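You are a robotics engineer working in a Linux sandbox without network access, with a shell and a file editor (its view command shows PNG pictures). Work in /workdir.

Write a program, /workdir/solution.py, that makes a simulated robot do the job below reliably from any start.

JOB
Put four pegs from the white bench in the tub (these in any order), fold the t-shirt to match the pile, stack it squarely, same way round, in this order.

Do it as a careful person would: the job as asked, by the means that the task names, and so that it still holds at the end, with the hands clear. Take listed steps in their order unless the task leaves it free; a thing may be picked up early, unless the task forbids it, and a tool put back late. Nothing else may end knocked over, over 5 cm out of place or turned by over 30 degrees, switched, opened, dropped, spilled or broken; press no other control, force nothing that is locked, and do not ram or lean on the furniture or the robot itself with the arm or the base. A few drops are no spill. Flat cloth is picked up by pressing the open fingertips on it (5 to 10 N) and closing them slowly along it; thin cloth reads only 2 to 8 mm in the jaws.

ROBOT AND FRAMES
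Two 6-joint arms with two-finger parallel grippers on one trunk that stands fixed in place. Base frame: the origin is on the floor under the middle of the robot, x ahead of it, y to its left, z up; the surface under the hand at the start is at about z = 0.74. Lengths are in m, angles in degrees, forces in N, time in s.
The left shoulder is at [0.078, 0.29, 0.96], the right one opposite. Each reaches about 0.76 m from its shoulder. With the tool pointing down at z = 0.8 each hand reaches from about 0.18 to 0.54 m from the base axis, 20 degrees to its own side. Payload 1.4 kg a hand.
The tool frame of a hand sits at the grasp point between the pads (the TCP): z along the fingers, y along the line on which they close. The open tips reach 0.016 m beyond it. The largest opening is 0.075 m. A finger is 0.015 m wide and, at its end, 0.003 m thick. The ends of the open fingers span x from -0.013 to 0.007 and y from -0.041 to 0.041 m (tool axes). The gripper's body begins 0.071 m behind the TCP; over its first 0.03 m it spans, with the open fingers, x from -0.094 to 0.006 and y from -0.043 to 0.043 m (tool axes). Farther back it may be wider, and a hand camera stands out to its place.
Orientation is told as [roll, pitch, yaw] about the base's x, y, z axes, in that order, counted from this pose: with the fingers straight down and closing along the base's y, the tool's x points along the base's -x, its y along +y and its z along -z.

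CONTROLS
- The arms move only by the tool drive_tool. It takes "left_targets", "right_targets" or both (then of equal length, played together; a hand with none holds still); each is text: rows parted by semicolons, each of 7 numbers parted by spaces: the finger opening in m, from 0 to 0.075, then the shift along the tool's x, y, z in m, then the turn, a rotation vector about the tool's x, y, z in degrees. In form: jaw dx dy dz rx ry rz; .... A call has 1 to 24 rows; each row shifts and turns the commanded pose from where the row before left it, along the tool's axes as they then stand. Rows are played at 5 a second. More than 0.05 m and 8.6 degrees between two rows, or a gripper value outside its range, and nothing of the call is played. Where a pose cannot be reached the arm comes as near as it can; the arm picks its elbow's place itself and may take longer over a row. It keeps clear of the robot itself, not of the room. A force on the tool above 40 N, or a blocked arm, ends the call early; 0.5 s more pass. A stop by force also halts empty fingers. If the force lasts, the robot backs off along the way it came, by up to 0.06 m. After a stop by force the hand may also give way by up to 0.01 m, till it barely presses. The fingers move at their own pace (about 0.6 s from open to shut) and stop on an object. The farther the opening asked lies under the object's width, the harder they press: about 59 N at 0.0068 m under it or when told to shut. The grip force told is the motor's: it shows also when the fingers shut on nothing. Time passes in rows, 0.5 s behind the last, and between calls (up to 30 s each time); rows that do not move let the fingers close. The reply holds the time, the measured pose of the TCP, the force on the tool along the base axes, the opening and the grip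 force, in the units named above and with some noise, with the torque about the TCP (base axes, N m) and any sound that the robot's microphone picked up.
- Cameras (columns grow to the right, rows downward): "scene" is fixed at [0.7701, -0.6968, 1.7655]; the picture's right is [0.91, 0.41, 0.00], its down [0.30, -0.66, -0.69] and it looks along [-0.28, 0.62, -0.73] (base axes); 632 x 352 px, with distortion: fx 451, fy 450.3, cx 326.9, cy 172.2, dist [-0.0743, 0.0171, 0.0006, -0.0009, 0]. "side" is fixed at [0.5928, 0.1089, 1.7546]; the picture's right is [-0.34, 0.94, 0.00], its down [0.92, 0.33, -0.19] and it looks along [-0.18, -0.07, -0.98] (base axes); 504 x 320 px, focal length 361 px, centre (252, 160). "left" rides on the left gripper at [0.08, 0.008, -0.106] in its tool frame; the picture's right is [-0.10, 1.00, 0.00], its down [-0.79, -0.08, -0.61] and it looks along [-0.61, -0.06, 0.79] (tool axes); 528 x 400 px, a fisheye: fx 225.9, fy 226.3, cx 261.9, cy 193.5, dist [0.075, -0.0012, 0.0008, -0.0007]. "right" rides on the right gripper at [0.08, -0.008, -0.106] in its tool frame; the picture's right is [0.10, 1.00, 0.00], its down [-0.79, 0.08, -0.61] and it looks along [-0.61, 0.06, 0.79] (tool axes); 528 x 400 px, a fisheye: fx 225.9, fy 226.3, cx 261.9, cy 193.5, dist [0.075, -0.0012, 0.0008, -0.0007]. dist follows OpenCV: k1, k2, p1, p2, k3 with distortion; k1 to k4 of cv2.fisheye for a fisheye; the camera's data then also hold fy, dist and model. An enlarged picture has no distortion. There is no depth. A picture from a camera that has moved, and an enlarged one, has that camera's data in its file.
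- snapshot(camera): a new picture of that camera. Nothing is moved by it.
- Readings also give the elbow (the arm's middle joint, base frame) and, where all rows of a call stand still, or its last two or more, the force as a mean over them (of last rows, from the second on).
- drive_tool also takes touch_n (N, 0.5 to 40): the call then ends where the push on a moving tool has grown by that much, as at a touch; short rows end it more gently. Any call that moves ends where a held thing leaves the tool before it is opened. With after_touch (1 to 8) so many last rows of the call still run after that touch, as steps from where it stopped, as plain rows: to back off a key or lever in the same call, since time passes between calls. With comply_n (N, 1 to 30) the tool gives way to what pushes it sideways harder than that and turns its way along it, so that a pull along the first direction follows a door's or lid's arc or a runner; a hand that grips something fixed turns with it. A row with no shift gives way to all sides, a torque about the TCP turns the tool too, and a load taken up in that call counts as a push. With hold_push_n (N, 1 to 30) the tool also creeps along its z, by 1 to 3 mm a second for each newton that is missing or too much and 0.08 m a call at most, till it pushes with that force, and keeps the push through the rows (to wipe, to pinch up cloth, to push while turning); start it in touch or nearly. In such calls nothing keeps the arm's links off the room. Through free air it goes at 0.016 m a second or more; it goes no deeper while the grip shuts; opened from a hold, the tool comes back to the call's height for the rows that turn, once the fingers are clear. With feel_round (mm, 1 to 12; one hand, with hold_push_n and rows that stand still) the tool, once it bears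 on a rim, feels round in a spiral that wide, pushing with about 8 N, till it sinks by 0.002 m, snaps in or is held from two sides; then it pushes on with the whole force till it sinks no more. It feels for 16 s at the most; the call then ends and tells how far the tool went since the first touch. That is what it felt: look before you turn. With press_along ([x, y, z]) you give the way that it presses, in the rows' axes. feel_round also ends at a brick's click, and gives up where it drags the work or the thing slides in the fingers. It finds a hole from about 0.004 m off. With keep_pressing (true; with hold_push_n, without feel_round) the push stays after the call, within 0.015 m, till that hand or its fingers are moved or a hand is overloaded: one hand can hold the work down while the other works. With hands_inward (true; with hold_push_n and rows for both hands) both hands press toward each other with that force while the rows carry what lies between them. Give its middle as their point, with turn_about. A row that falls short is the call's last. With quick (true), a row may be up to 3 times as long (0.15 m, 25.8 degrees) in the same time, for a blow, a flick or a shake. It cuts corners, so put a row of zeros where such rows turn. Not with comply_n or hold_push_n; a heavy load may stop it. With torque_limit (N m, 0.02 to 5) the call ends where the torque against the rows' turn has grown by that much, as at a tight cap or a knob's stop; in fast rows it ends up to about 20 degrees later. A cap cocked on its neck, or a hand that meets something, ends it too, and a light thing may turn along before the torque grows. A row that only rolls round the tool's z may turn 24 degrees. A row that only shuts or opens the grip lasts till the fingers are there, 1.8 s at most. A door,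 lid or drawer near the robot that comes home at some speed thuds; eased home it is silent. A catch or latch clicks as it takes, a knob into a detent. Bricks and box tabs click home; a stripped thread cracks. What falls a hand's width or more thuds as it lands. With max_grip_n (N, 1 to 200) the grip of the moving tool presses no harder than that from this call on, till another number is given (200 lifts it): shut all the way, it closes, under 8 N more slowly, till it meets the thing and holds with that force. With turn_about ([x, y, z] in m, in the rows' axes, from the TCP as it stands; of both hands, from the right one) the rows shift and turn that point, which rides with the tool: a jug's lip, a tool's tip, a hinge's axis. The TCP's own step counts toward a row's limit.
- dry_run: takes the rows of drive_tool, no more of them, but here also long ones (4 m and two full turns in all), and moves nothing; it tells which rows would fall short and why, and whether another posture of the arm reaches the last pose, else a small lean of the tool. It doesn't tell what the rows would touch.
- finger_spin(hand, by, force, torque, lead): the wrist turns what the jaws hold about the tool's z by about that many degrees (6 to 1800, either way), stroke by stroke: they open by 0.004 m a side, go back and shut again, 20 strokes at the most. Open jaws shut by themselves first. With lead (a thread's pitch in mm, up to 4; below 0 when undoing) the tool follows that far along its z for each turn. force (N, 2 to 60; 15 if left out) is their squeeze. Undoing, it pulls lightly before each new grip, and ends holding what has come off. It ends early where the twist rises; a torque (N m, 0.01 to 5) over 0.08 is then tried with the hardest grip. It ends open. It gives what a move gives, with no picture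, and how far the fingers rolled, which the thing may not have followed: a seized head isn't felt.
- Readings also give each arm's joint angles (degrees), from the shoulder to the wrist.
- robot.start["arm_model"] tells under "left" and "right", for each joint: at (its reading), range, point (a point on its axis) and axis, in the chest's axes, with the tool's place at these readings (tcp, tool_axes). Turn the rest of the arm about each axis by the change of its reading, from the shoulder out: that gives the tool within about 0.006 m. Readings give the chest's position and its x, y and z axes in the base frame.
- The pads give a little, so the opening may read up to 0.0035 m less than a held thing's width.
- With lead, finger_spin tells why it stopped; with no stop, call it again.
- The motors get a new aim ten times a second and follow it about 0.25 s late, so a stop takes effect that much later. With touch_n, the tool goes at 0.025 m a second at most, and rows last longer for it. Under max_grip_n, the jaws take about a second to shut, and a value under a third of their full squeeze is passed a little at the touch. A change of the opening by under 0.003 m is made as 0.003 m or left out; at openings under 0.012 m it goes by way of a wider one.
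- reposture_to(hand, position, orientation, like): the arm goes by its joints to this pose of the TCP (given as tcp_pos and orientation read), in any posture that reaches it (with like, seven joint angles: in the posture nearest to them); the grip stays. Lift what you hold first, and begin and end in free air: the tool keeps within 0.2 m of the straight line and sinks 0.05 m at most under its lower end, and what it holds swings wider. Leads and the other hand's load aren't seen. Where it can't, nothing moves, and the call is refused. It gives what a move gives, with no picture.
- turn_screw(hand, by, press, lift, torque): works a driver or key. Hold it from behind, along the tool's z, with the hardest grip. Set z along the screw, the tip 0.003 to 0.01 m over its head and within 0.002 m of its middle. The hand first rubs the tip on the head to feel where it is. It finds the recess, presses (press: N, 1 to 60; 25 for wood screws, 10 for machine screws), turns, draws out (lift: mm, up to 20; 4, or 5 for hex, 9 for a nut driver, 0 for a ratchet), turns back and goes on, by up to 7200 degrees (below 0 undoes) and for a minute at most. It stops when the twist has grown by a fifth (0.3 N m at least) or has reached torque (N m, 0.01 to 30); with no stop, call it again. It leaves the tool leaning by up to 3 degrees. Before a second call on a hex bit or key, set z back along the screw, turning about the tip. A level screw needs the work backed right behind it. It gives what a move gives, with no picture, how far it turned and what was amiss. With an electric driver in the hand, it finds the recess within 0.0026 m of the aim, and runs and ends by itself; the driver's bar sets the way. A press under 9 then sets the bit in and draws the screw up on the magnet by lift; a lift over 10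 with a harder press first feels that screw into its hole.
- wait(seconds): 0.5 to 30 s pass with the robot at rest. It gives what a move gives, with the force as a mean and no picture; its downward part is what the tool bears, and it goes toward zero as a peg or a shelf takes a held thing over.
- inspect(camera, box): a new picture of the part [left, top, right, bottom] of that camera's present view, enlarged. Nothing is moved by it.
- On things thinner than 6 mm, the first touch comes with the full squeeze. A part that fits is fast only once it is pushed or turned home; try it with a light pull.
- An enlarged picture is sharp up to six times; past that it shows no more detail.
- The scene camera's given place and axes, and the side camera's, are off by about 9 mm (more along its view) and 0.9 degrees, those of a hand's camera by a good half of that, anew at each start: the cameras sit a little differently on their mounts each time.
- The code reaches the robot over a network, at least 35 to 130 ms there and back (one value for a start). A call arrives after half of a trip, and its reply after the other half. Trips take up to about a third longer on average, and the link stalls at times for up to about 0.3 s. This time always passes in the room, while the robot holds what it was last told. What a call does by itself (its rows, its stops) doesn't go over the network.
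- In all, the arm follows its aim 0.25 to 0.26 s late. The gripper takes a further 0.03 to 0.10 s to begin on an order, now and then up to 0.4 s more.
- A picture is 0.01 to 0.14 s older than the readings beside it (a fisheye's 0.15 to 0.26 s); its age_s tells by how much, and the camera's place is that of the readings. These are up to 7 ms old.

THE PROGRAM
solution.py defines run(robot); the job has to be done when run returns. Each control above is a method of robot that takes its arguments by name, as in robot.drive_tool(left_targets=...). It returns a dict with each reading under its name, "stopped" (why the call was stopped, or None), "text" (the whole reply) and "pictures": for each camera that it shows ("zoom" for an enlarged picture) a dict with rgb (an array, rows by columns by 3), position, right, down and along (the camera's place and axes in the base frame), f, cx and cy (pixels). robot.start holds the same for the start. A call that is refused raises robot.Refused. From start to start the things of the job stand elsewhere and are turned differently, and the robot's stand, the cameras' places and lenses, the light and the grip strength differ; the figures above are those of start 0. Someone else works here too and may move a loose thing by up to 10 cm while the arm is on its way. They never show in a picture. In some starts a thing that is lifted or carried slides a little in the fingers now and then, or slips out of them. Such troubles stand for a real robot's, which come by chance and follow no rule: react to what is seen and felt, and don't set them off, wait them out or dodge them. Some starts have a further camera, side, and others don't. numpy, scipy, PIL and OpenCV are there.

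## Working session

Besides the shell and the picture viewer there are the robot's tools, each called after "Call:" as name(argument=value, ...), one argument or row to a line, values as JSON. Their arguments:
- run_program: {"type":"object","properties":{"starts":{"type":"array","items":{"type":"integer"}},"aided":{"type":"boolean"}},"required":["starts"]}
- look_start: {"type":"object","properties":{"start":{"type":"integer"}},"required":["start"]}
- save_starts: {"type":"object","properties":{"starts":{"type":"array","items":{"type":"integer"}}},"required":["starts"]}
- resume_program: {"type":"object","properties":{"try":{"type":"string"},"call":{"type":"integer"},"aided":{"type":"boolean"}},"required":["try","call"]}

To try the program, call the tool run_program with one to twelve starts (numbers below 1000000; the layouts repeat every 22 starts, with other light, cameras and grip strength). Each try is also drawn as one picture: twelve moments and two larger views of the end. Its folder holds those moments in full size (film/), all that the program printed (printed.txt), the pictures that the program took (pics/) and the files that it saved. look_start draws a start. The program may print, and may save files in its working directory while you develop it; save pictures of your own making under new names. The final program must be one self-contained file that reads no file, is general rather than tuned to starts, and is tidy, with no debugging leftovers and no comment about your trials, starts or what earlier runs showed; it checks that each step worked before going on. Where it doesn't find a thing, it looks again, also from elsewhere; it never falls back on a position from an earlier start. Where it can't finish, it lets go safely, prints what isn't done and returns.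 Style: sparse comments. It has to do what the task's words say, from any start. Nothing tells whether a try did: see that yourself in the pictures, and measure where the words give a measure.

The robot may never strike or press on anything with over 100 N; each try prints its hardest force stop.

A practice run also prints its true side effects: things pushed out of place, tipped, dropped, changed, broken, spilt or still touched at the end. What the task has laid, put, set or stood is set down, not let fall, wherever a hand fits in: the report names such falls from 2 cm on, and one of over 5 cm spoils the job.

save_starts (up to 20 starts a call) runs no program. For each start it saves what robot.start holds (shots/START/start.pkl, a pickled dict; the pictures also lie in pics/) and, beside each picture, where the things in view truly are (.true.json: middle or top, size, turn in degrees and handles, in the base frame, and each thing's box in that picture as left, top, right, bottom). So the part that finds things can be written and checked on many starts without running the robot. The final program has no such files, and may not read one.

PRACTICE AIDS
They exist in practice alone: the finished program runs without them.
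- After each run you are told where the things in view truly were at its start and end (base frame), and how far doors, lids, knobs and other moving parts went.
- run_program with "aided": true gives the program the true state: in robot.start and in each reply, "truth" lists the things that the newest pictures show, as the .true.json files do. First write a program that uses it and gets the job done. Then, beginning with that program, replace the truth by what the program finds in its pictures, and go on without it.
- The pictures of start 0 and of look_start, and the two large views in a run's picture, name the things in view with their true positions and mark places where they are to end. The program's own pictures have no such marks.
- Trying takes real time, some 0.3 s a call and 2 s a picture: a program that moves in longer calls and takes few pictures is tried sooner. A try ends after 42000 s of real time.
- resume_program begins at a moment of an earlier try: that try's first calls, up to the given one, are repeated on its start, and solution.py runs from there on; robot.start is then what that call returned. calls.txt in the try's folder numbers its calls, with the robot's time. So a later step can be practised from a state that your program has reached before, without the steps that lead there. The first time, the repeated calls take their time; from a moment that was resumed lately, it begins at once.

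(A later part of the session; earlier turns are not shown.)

View /workdir/v/a.png

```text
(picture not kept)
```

```bash
cd /workdir && wc -l src/*.py && cat src/a_kin.py src/b_cam.py && cat build.sh
```

```text
  170 src/a_kin.py
   58 src/b_cam.py
  306 src/c_body.py
  300 src/d_see.py
  168 src/e_bench.py
  172 src/f_pegs.py
 1174 total
import contextlib
import itertools
from collections import namedtuple

import cv2
import numpy as np
from scipy import ndimage, optimize
from scipy.spatial import cKDTree
from scipy.spatial.transform import Rotation

HANDS = ("left", "right")
SIGN = {"left": 1.0, "right": -1.0}
OTHER = {"left": "right", "right": "left"}
UP = np.array([0.0, 0.0, 1.0])
DOWNWARD = np.diag([-1.0, 1.0, -1.0])
BENCH = 0.74
OPEN = 0.075
TIP = 0.016
JOINTS = [0, 1, 3, 4, 5, 6]
STRAIGHT = 12.0
HAND_BALLS = np.array([[-0.044, 0, -0.166, 0.04], [-0.044, 0, -0.105, 0.05],
                       [0.035, 0, -0.118, 0.012], [0.087, 0, -0.116, 0.018]])
FINGER_BALLS = np.array([[-0.072, 0.018, -0.068, 0.025], [-0.018, 0.018, -0.062, 0.025],
                         [-0.012, 0.01, -0.028, 0.016], [-0.003, 0.002, 0.003, 0.011]])


class Failure(Exception):
    """A step could not be done."""


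# ---------------------------------------------------------------- geometry

def unit(v):
    v = np.asarray(v, float)
    return v / (np.linalg.norm(v, axis=-1, keepdims=True) + 1e-12)


def norm(v):
    return np.linalg.norm(v, axis=-1)


def wrap(angle, period=360.0):
    return (angle + period / 2) % period - period / 2


def heading(v):
    v = np.asarray(v, float)
    return np.degrees(np.arctan2(v[..., 1], v[..., 0]))


def way(angle):
    return np.stack([np.cos(np.radians(angle)), np.sin(np.radians(angle))], -1)


def at(xy, z):
    xy = np.asarray(xy, float)
    return np.stack(np.broadcast_arrays(xy[..., 0], xy[..., 1], z), -1)


def turn(vector):
    vector = np.array(vector, float)
    return Rotation.from_rotvec(vector.reshape(-1, 3), degrees=True).as_matrix().reshape(vector.shape + (3,))


def turn_of(matrix):
    return Rotation.from_matrix(matrix).as_rotvec(degrees=True)


def apply(matrix, vector):
    return (matrix @ vector[..., None])[..., 0]


def facing(yaw, lean=0.0, toward=None):
    """Tool axes: fingers down, turned by yaw, then with the tips leant toward a heading."""
    yaw, lean, toward = np.broadcast_arrays(yaw, lean, yaw if toward is None else toward)
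    return turn(at(way(toward - 90), 0) * lean[..., None]) @ turn(UP * yaw[..., None]) @ DOWNWARD


class Frame:
    """A place and a heading on the bench; its own axes run ahead and to the left."""

    def __init__(self, origin, yaw):
        self.origin, self.yaw = np.array(origin[:2], float), float(wrap(yaw))
        self.axes = way([self.yaw, self.yaw + 90])

    def world(self, points):
        return np.asarray(points, float) @ self.axes + self.origin

    def local(self, points):
        return (np.asarray(points, float)[..., :2] - self.origin) @ self.axes.T


class Arm:
    """Kinematics of one arm, from the robot's arm model; all of it works on stacks of poses."""

    def __init__(self, hand, model, chest):
        self.hand = hand
        self.q0 = np.array(model["at"], float)[JOINTS]
        self.range = np.array(model["range"], float)[JOINTS]
        self.point = np.array(model["point"], float)[JOINTS] + chest
        self.axis = unit(np.array(model["axis"], float)[JOINTS])
        self.tcp0 = np.array(model["tcp"], float) + chest
        self.axes0 = Rotation.from_matrix(np.array(model["tool_axes"], float).T).as_matrix()
        p, a = self.point, self.axis
        along = np.linalg.lstsq(np.c_[a[4], -a[5]], p[5] - p[4], rcond=None)[0][0]
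        wrist = p[4] = p[4] + along * a[4]
        self.base = p[0][:2]
        self.offset = self.axes0.T @ (self.tcp0 - wrist)
        self.shoulder = np.array([norm(p[1][:2] - self.base), p[1][2]])
        self.links = [norm(p[2] - p[1]), norm(p[3] - p[2]), norm(wrist - p[3])]
        across = np.cross(UP, at(unit(wrist[:2] - self.base), 0))
        self.sense = np.sign([a[0][2], 1, 1, 1, a[4] @ np.cross(wrist - p[3], across), a[5] @ self.axes0[:, 2]])
        upper, fore, _ = self.links
        self.longest = np.sqrt(upper ** 2 + fore ** 2 + 2 * upper * fore * np.cos(np.radians(STRAIGHT)))
        self.zero = self.bias = np.zeros(6)
        self.zero = self.q0 - self.solve(self.tcp0, self.axes0)[0]
        knee = p[2] + 0.06 * np.cross(unit(p[3] - p[2]), across)
        self.flesh = {1: np.c_[np.linspace(p[1], p[2], 5)[1:], [0.045, 0.045, 0.045, 0.055]],
                      2: np.c_[np.linspace(knee, p[3], 6), [0.048, 0.042, 0.04, 0.04, 0.045, 0.048]],
                      3: np.c_[[wrist + 0.068 * a[4] * self.sense[4]], [0.044]]}

    def chain(self, q):
        """The rotation and shift that each joint's link has made since the start."""
        rot, shift = np.eye(3), np.zeros(3)
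        steps = turn(self.axis * (np.asarray(q) + self.bias - self.q0)[..., None])
        for point, step in zip(self.point, np.moveaxis(steps, -3, 0)):
            rot, shift = rot @ step, apply(rot, point - step @ point) + shift
            yield rot, shift

    def forward(self, q):
        rot, shift = list(self.chain(q))[-1]
        return rot @ self.tcp0 + shift, rot @ self.axes0

    def balls(self, q, jaw=OPEN):
        """Balls (x, y, z, radius) that cover the arm; the last four are the fingers' ends."""
        links = list(self.chain(q))
        finger = FINGER_BALLS + [0, jaw / 2, 0, 0]
        hand = np.vstack([HAND_BALLS, np.stack([finger, finger * [1, -1, 1, 1]], 1).reshape(-1, 4)])
        parts = {**self.flesh, 5: np.c_[self.tcp0 + hand[:, :3] @ self.axes0.T, hand[:, 3]]}
        centres = np.concatenate([part[:, :3] @ np.swapaxes(links[i][0], -1, -2) + links[i][1][..., None, :]
                                  for i, part in parts.items()], -2)
        radii = np.concatenate([part[:, 3:] for part in parts.values()])
        return np.concatenate([centres, radii + 0 * centres[..., :1]], -1)

    def solve(self, pos, axes):
        """Joint readings for a pose, and the room (degrees) that each joint has left."""
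        wrist = pos - axes @ self.offset
        flat = wrist[..., :2] - self.base
        radius = norm(flat) + 1e-9
        c, s = flat[..., 0] / radius, flat[..., 1] / radius
        x, z = ((c * v[..., 0] + s * v[..., 1], c * v[..., 1] - s * v[..., 0], v[..., 2])
                for v in (axes[..., 0], axes[..., 2]))
        pitch, side = np.arctan2(z[0], -z[2]), np.arcsin(np.clip(z[1], -1, 1))
        cp, sp = np.sin(pitch), np.cos(pitch)
        roll = np.arctan2(x[0] * z[1] * cp + x[1] * (z[2] * sp - z[0] * cp) - x[2] * z[1] * sp,
                          x[0] * sp + x[2] * cp)
        upper, fore, last = self.links
        r, h = radius - last * cp - self.shoulder[0], wrist[..., 2] + last * sp - self.shoulder[1]
        cos_bend = (r * r + h * h - upper ** 2 - fore ** 2) / (2 * upper * fore)
        bend = np.arccos(np.clip(cos_bend, -1, 1))
        first = -np.arctan2(h, r) - np.arctan2(fore * np.sin(bend), upper + fore * np.cos(bend))
        raw = np.degrees(np.stack([np.arctan2(s, c), first, bend, np.pi / 2 - pitch - first - bend, side, roll], -1))
        middle = self.range.mean(1)
        q = middle + wrap(self.zero + self.sense * raw - self.bias - middle)
        room = np.minimum(q - self.range[:, 0], self.range[:, 1] - q)
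        room[..., 2] = np.minimum(2 + 500 * (self.longest - np.hypot(r, h)), self.range[2, 1] - q[..., 2])
        return q, room

    def bearing(self, xy):
        return heading(np.asarray(xy)[..., :2] - self.base)
# ---------------------------------------------------------------- cameras

class View:
    """One picture with its lens and its (correctable) pose."""

    def __init__(self, picture, name):
        self.name = name
        self.rgb = np.ascontiguousarray(picture["rgb"], np.uint8)
        self.pos = np.array(picture["position"], float)
        axes = np.array([picture["right"], picture["down"], picture["along"]], float).T
        self.axes = Rotation.from_matrix(axes).as_matrix()
        self.focal = np.array([picture["f"], picture.get("fy", picture["f"])], float)
        self.centre = np.array([picture["cx"], picture["cy"]], float) - 0.5
        self.model = picture.get("model")
        self.dist = np.array(picture.get("dist", np.zeros(5)), float)
        self.size = np.array(self.rgb.shape[1::-1])

    def _bend(self, xy):
        k, r2 = self.dist, (xy ** 2).sum(-1, keepdims=True)
        x, y = xy[..., :1], xy[..., 1:]
        shear = np.concatenate([2 * k[2] * x * y + k[3] * (r2 + 2 * x * x),
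                                k[2] * (r2 + 2 * y * y) + 2 * k[3] * x * y], -1)
        return xy * (1 + r2 * (k[0] + r2 * (k[1] + r2 * k[4]))) + shear

    def _spread(self, angle):
        k, a2 = self.dist, angle ** 2
        return angle * (1 + a2 * (k[0] + a2 * (k[1] + a2 * (k[2] + a2 * k[3]))))

    def project(self, points):
        c = (np.asarray(points, float) - self.pos) @ self.axes
        if self.model == "fisheye":
            r = norm(c[..., :2])[..., None] + 1e-12
            angle = np.arctan2(r, c[..., 2:])
            xy, seen = c[..., :2] / r * self._spread(angle), angle < 1.05
        else:
            xy = c[..., :2] / np.maximum(c[..., 2:], 1e-6)
            seen = norm(xy)[..., None] < 1.6
            xy = self._bend(np.clip(xy, -2, 2))
        return np.where(seen, xy * self.focal + self.centre, -1e4)

    def local_rays(self, pixels):
        goal = (np.asarray(pixels, float) - self.centre) / self.focal
        if self.model == "fisheye":
            r = norm(goal)[..., None] + 1e-12
            table = np.linspace(0, 1.5, 300)
            angle = np.interp(r, self._spread(table), table)
            return np.concatenate([goal / r * np.sin(angle), np.cos(angle)], -1)
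        xy = goal.copy()
        for _ in range(10):
            xy += goal - self._bend(xy)
        return unit(np.concatenate([xy, np.ones_like(xy[..., :1])], -1))

    def ground(self, pixels, z=BENCH):
        rays = self.local_rays(pixels) @ self.axes.T
        return (self.pos + rays * ((z - self.pos[2]) / np.minimum(rays[..., 2], -1e-3))[..., None])[..., :2]

    def inside(self, pixels, border=0):
        return ((pixels >= border) & (pixels <= self.size - 1 - border)).all(-1)
#!/bin/bash
# usage: build.sh main.py
cd /workdir; : > solution.py
for f in src/[a-y]_*.py "$@"; do cat $f >> solution.py; printf '\n\n' >> solution.py; done
python3 -m py_compile solution.py; date
```

```bash
cd /workdir && cat src/c_body.py
```

```text
# ---------------------------------------------------------------- motion

# How firmly a hand's yaw, lean and sideways tilt are held to the wish, per degree.
LOOSE = (0.004, 0.008, 0.008)
LEVEL = (0.03, 0.02, 0.6)
SQUARE = (0.15, 0.02, 0.6)
SUPPLE = (0.04, 0.025, 0.025)
STIFF = (0.2, 0.1, 0.1)
RIGID = (0.6, 0.6, 0.6)
PARK = np.array([26.0, -32, 66, 83, 70, 83])
TRUNK_HALF = np.array([0.125, 0.38])
TRUNK_TOP = 0.897

# A place for the fingertips, with the yaw and slant wished there and the tie to the station before.
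Station = namedtuple("Station", "tip yaw firm tie slant", defaults=(LOOSE, SUPPLE, (0, 0)))
Plan = namedtuple("Plan", "cost poses")


def tool_axes(angles):
    yaw, lean, tilt = np.moveaxis(np.asarray(angles, float), -1, 0)
    return turn(UP * yaw[..., None]) @ turn(np.stack([tilt, -lean, 0 * yaw], -1)) @ DOWNWARD


def tip_of(pose):
    return pose[0] + TIP * pose[1][:, 2]


def yaw_of(pose):
    return heading(pose[1][:, 1]) - 90


def apart(a, b):
    """For each ball of a, its gap to the nearest ball of b."""
    p, q = a[..., :3], np.swapaxes(b[..., :3], -1, -2)
    squares = (p * p).sum(-1)[..., None] + (q * q).sum(-2)[..., None, :] - 2 * p @ q
    return (np.sqrt(np.maximum(squares, 0)) - b[..., None, :, 3]).min(-1) - a[..., 3]


class Room:
    """What the arms have to keep clear of: the bench, the wall on the left, and upright boxes."""

    def __init__(self):
        self.wall = 0.47
        self.boxes = {"trunk": (Frame((0, 0), 0), TRUNK_HALF + 0.024, 0.825, TRUNK_TOP + 0.008),
                      "post": (Frame((0, 0), 0), (0.04, 0.04), 0.9, 2.0)}

    def clearance(self, balls, caution):
        x, y, z, radius = np.moveaxis(balls, -1, 0)
        gap = np.minimum(z - BENCH, self.wall - y)
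        for frame, half, low, high in self.boxes.values():
            (c, s), dx, dy = frame.axes[0], x - frame.origin[0], y - frame.origin[1]
            off = np.array([abs(c * dx + s * dy) - half[0], abs(c * dy - s * dx) - half[1],
                            np.maximum(low - z, z - high)])
            gap = np.minimum(gap, np.sqrt((np.maximum(off, 0) ** 2).sum(0)) + np.minimum(off.max(0), 0) - caution)
        return gap - radius


class Body:
    """The two arms: where they truly are, and how they can get to other places."""

    def __init__(self, robot):
        self.robot = robot
        self.now = robot.start
        self.room = Room()
        chest = np.array(self.now["chest position"], float)
        self.arm, self.model = ({h: Arm(h, self.now["arm_model"][h], chest) for h in HANDS} for _ in range(2))
        self.order = {h: self.reading(h) for h in HANDS}
        self.jaw = {h: OPEN for h in HANDS}
        self.unsure, self.caution = set(), 0.0

    def reading(self, hand):
        angles = self.now[hand + "_orientation"]
        return (np.array(self.now[hand + "_tcp_pos"], float),
                Rotation.from_euler("xyz", angles, degrees=True).as_matrix() @ DOWNWARD)

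    def joints(self, hand):
        return self.model[hand].solve(*self.reading(hand))[0]

    def aim(self, hand):
        return self.model[hand].solve(*self.order[hand])[0]

    def pose(self, hand):
        return self.arm[hand].forward(self.joints(hand))

    def tip(self, hand):
        return tip_of(self.pose(hand))

    def width(self, hand):
        return self.now[hand + "_gripper_width"]

    def force(self, hand):
        return np.array(self.now[hand + "_contact_force"], float)

    def gaps(self, joints, jaws):
        """For each arm named, the room that its balls leave to the other arm and to the things around."""
        balls = {h: self.arm[h].balls(joints[h] if h in joints else PARK, jaws[h]) for h in HANDS}
        return {h: (apart(balls[h], balls[OTHER[h]]), self.room.clearance(balls[h], self.caution)) for h in joints}

    def slack(self, hands, tips, angles, jaw):
        """How far these poses are from every limit; one unit is a degree or 2 mm."""
        axes = tool_axes(angles)
        solved = {h: self.arm[h].solve(tips[:, i] - TIP * axes[..., i, :, 2], axes[..., i, :, :])
                  for i, h in enumerate(hands)}
        parts = [room - 3 for _, room in solved.values()]
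        for other, around in self.gaps({h: q for h, (q, _) in solved.items()}, dict.fromkeys(HANDS, jaw)).values():
            parts += [(other[..., :-4] - 0.016 - self.caution) * 500, (around[..., :-4] - 0.005) * 500]
        return np.concatenate(parts, -1)

    def first_guesses(self, hand, stations, flips):
        """Wished and trial angles of one hand, for each way round that it may be turned."""
        arm, tips = self.arm[hand], np.array([s.tip for s in stations])
        out, leans = arm.bearing(tips), np.arange(5.0, 110, 5)[:, None]
        for flip in flips:
            yaw = np.array([s.yaw for s in stations], float)
            off = wrap((yaw - out).mean() + flip)
            yaw += off - (yaw - out).mean()
            if abs(off) < 125 or len(flips) == 1:
                start = out + np.clip(yaw - out, -100, 100)
                trial = np.dstack([start + 0 * leans, leans[..., None] * way(out - start)])
                axes = tool_axes(trial)
                room = arm.solve(tips - TIP * axes[..., 2], axes)[1].min(-1)
                slants = [Frame((0, 0), angle).local(s.slant) for angle, s in zip(yaw, stations)]
                yield np.c_[yaw, slants], trial[np.minimum(room, 3).argmax(0), np.arange(len(yaw))]

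    def plan(self, paths, jaw=0.05, flips=(0, 180)):
        """Poses through the stations of each hand, the other being parked; None if there are none."""
        hands = list(paths)
        tips, firm, tie = (np.stack([[s[k] for s in paths[h]] for h in hands], 1).astype(float) for k in (0, 2, 3))
        if max(norm(tips[:, i, :2] - self.arm[h].base).max() for i, h in enumerate(hands)) > 0.76:
            return None
        guesses = list(itertools.product(*(self.first_guesses(h, paths[h], flips) for h in hands)))
        count, size = len(tips), 3 * len(hands)
        wish, x = np.array(guesses).transpose(2, 0, 3, 1, 4).reshape(2, -1, count * size)
        steps = tie.reshape(-1, 1)[size:] * (np.eye(count * size)[size:] - np.eye(count * size)[:-size])
        spring = np.diag(firm.ravel() ** 2) + steps.T @ steps
        nudges = np.vstack([np.zeros(size), 0.1 * np.eye(size)]).reshape(-1, 1, 1, len(hands), 3)
        best, lowest = None, np.full(len(x), np.inf)
        for stride in np.geomspace(22, 1.5, 20):
            slack = self.slack(hands, tips, x.reshape(-1, count, len(hands), 3) + nudges, jaw)
            strain = 0.6 * np.log1p(np.exp(np.clip(2 - slack, -12, 12))) + 0.6 * np.maximum(-10 - slack, 0)
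            pull = (x - wish) @ spring
            cost = (pull * (x - wish)).sum(1) + (strain[0] ** 2).sum((1, 2))
            for k in np.flatnonzero(slack[0].min((1, 2)) > -0.5):
                if best is None or cost[k] < best[0]:
                    best = cost[k], x[k].copy()
            slope = (strain[1:] - strain[0]).transpose(1, 2, 0, 3) / 0.1
            matrix = np.tile(spring + 2e-4 * np.eye(count * size), (len(x), 1, 1))
            for k in range(count):
                part = slice(k * size, (k + 1) * size)
                matrix[:, part, part] += slope[:, k] @ np.swapaxes(slope[:, k], 1, 2)
            step = np.linalg.solve(matrix, (pull + apply(slope, strain[0]).reshape(len(x), -1))[..., None])[..., 0]
            x = x - step * np.minimum(1, stride / (abs(step).max(1, keepdims=True) + 1e-9))
            lowest = np.minimum(lowest, cost)
            going = (abs(step).max(1) > 0.7) & ((stride > 10) | (lowest < 3 * (best[0] if best else 100) + 5))
            x, wish, lowest = x[going], wish[going], lowest[going]
            if not len(x):
                break
        if best is None:
            return None
        axes = tool_axes(best[1].reshape(count, -1, 3))
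        return Plan(best[0], {h: list(zip(tips[:, i] - TIP * axes[:, i, :, 2], axes[:, i]))
                              for i, h in enumerate(hands)})

    def drive(self, rows, **options):
        """One call with rows of (position, axes, jaw) for each hand; tells whether all of them ran."""
        for hand, path in rows.items():
            pos, axes, jaws = (np.array(column) for column in zip(*path))
            text = []
            for *order, jaw in zip(*self.model[hand].forward(self.arm[hand].solve(pos, axes)[0]), jaws):
                last_pos, last_axes = self.order[hand]
                shift, spin = last_axes.T @ (order[0] - last_pos), turn_of(last_axes.T @ order[1])
                if norm(shift) > 0.0499 or norm(spin) > 8.55:
                    options["quick"] = True
                self.order[hand], self.jaw[hand] = order, jaw
                text.append(" ".join("%.5f" % v for v in (jaw, *shift, *spin)))
            options[hand + "_targets"] = "; ".join(text)
        self.now = self.robot.drive_tool(**options)
        short = "out of reach" in self.now["text"]
        if short:
            self.unsure |= set(rows)
            self.caution = min(self.caution + 0.004 * ("would meet" in self.now["text"]), 0.012)
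        if self.now["stopped"] or short and any(self.strayed(h) for h in rows):
            self.order.update({h: self.reading(h) for h in rows})
            return False
        return True

    def strayed(self, hand):
        (pos, axes), (true_pos, true_axes) = self.order[hand], self.reading(hand)
        return norm(pos - true_pos) > 0.025 or norm(turn_of(axes.T @ true_axes)) > 7

    def park(self):
        """Takes both hands up and back, where they hide nothing and see the whole bench."""
        for _ in range(3):
            with contextlib.suppress(Failure):
                if Move(self).park().attempt():
                    break
        else:
            self.unsure = set(HANDS)
        for hand in sorted(self.unsure):
            pos, axes = self.model[hand].forward(PARK)
            angles = Rotation.from_matrix(axes @ DOWNWARD).as_euler("xyz", degrees=True)
            self.now = self.robot.reposture_to(hand=hand, position=pos.tolist(), orientation=angles.tolist(),
                                               like=np.insert(PARK, 2, 0).tolist())
            self.order[hand] = self.reading(hand) if self.now["stopped"] else (pos, axes)
            self.unsure.remove(hand)


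class Move:
    """Collects the rows of a movement of one hand or both, and plays them."""

    def __init__(self, body):
        self.body = body
        self.rows = {h: [(*body.arm[h].forward(body.aim(h)), body.jaw[h])] for h in HANDS}
        self.moving = set()

    def last(self, hand):
        return self.rows[hand][-1]

    def add(self, rows):
        self.moving |= set(rows)
        count = max(map(len, rows.values()), default=0)
        for hand in HANDS:
            self.rows[hand] += rows.get(hand, [self.last(hand)] * count)
        return self

    def follow(self, paths, speed=0.25, jaw=None):
        """Straight lines through the poses of each hand, kept in step between the hands."""
        pos, axes = ({h: np.array([p[k] for p in [self.last(h), *path]]) for h, path in paths.items()} for k in (0, 1))
        spins = {h: turn_of(np.swapaxes(a[:-1], 1, 2) @ a[1:]) for h, a in axes.items()}
        effort = np.max([np.maximum(norm(np.diff(pos[h], axis=0)) * 5 / speed, norm(spins[h]) / min(8 + 40 * speed, 24))
                         for h in paths], 0)
        done = np.r_[0, np.cumsum(effort + 1e-9)]
        marks = np.interp(np.linspace(0, done[-1], max(int(done[-1] + 0.97), 1) + 1)[1:], done, np.arange(len(done)))
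        legs = np.minimum(marks.astype(int), len(effort) - 1)
        return self.add({h: [(pos[h][k] + share * (pos[h][k + 1] - pos[h][k]), axes[h][k] @ turn(share * spins[h][k]),
                              self.last(h)[2] if jaw is None else jaw) for k, share in zip(legs, marks - legs)]
                         for h in paths})

    def take(self, plan, first, last=None, speed=0.25, jaw=None):
        """Follows a plan from one of its stations to another."""
        last = first if last is None else last
        return self.follow({h: p[first:last + 1 or None] for h, p in plan.poses.items()}, speed, jaw)

    def grip(self, hands, jaw, rows=1):
        """Works the fingers over so many rows; the slight jiggle keeps these rows short."""
        shares = np.linspace(0, 1, rows + 1)[1:]
        return self.add({h: [(pos + UP * 2e-4 * (k % 2 - 0.5), axes, was + (jaw - was) * share)
                             for k, share in enumerate(shares)] for h in hands for pos, axes, was in [self.last(h)]})

    def pause(self, rows):
        return self.add({h: [self.last(h)] * rows for h in self.moving})

    def swing(self, goals, jaws=()):
        """Takes the hands by their joints to these joint angles, bending round what is in the way."""
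        body, share = self.body, np.linspace(0, 1, 15)[:, None]
        first = {h: body.arm[h].solve(*self.last(h)[:2])[0] for h in HANDS}
        jaws = {h: jaws[h] if h in jaws else self.last(h)[2] for h in HANDS}
        goals = {h: q for h, q in goals.items() if abs(q - first[h]).max() > 0.3 or jaws[h] != self.last(h)[2]}
        if not goals:
            return self
        dice, best = np.random.default_rng(0), (-np.inf, None)
        for sizes in ([0], np.linspace(4, 20, 24), np.linspace(15, 45, 48)):
            ways = dict(first)
            for h, goal in goals.items():
                bulge = dice.normal([-0.2, -0.5, 0, -0.2, 0, 0], [0.6, 0.4, 0.6, 0.6, 0.4, 0.4], (len(sizes), 1, 6))
                ways[h] = first[h] + (goal - first[h]) * share
                ways[h] = ways[h] + bulge * np.reshape(sizes, (-1, 1, 1)) * np.sin(np.pi * share)
                ways[h] = np.clip(ways[h], body.arm[h].range[:, 0] + [1, 1, 8, 1, 1, 1], body.arm[h].range[:, 1] - 1)
            gaps = body.gaps(ways, jaws)
            gaps = np.concatenate([gap for h in goals for gap in gaps[h]], -1)
            need = np.minimum(np.minimum(gaps[:, :1] + 0.1 * share, gaps[:, -1:] + 0.1 * (1 - share)), 0.03)
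            spare = np.minimum((gaps - need).min((1, 2)) + 0.012, 0)
            if spare.max() > best[0]:
                best = spare.max(), {h: ways[h][spare.argmax()] for h in goals}
            if best[0] >= 0:
                break
        if best[0] < -0.02:
            raise Failure("there is no clear way for the arm")
        effort = 1e-9
        for h, q in best[1].items():
            pos, axes = body.arm[h].forward(q)
            spins = turn_of(np.swapaxes(axes[:-1], 1, 2) @ axes[1:])
            effort = np.maximum(effort, np.max([norm(np.diff(pos, axis=0)) / 0.12, norm(spins) / 22,
                                                abs(np.diff(q, axis=0)).max(1) / 20], 0))
        done = np.r_[0, np.cumsum(effort)]
        pace = np.r_[0.6, np.ones(max(int(np.ceil(done[-1] - 1.5)), 0)), 0.65, 0.25]
        marks = np.cumsum(pace) * done[-1] / pace.sum()
        return self.add({h: [(*pose, jaws[h]) for pose in zip(*body.arm[h].forward(
            np.array([np.interp(marks, done, column) for column in q.T]).T))] for h, q in best[1].items()})

    def begin(self, plan, jaw=None, station=0):
        """Swings to a station of a plan, and parks the hand that has no part in it."""
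        return self.swing({h: self.body.arm[h].solve(*plan.poses[h][station])[0] if h in plan.poses else PARK
                           for h in HANDS}, {h: jaw for h in plan.poses if jaw is not None})

    def park(self):
        return self.swing(dict.fromkeys(HANDS, PARK), {h: 0.015 for h in HANDS if self.last(h)[2]}).pause(1)

    def attempt(self, **options):
        count = len(self.rows["left"]) - 1
        return not count or all(self.body.drive({h: [self.rows[h][k] for k in part] for h in self.moving}, **options)
                                for part in np.array_split(np.arange(1, count + 1), -(-count // 24)))

    def play(self, **options):
        if not self.attempt(**options):
            raise Failure("a movement was stopped (%s)" % (self.body.now["stopped"] or "out of reach"))
```

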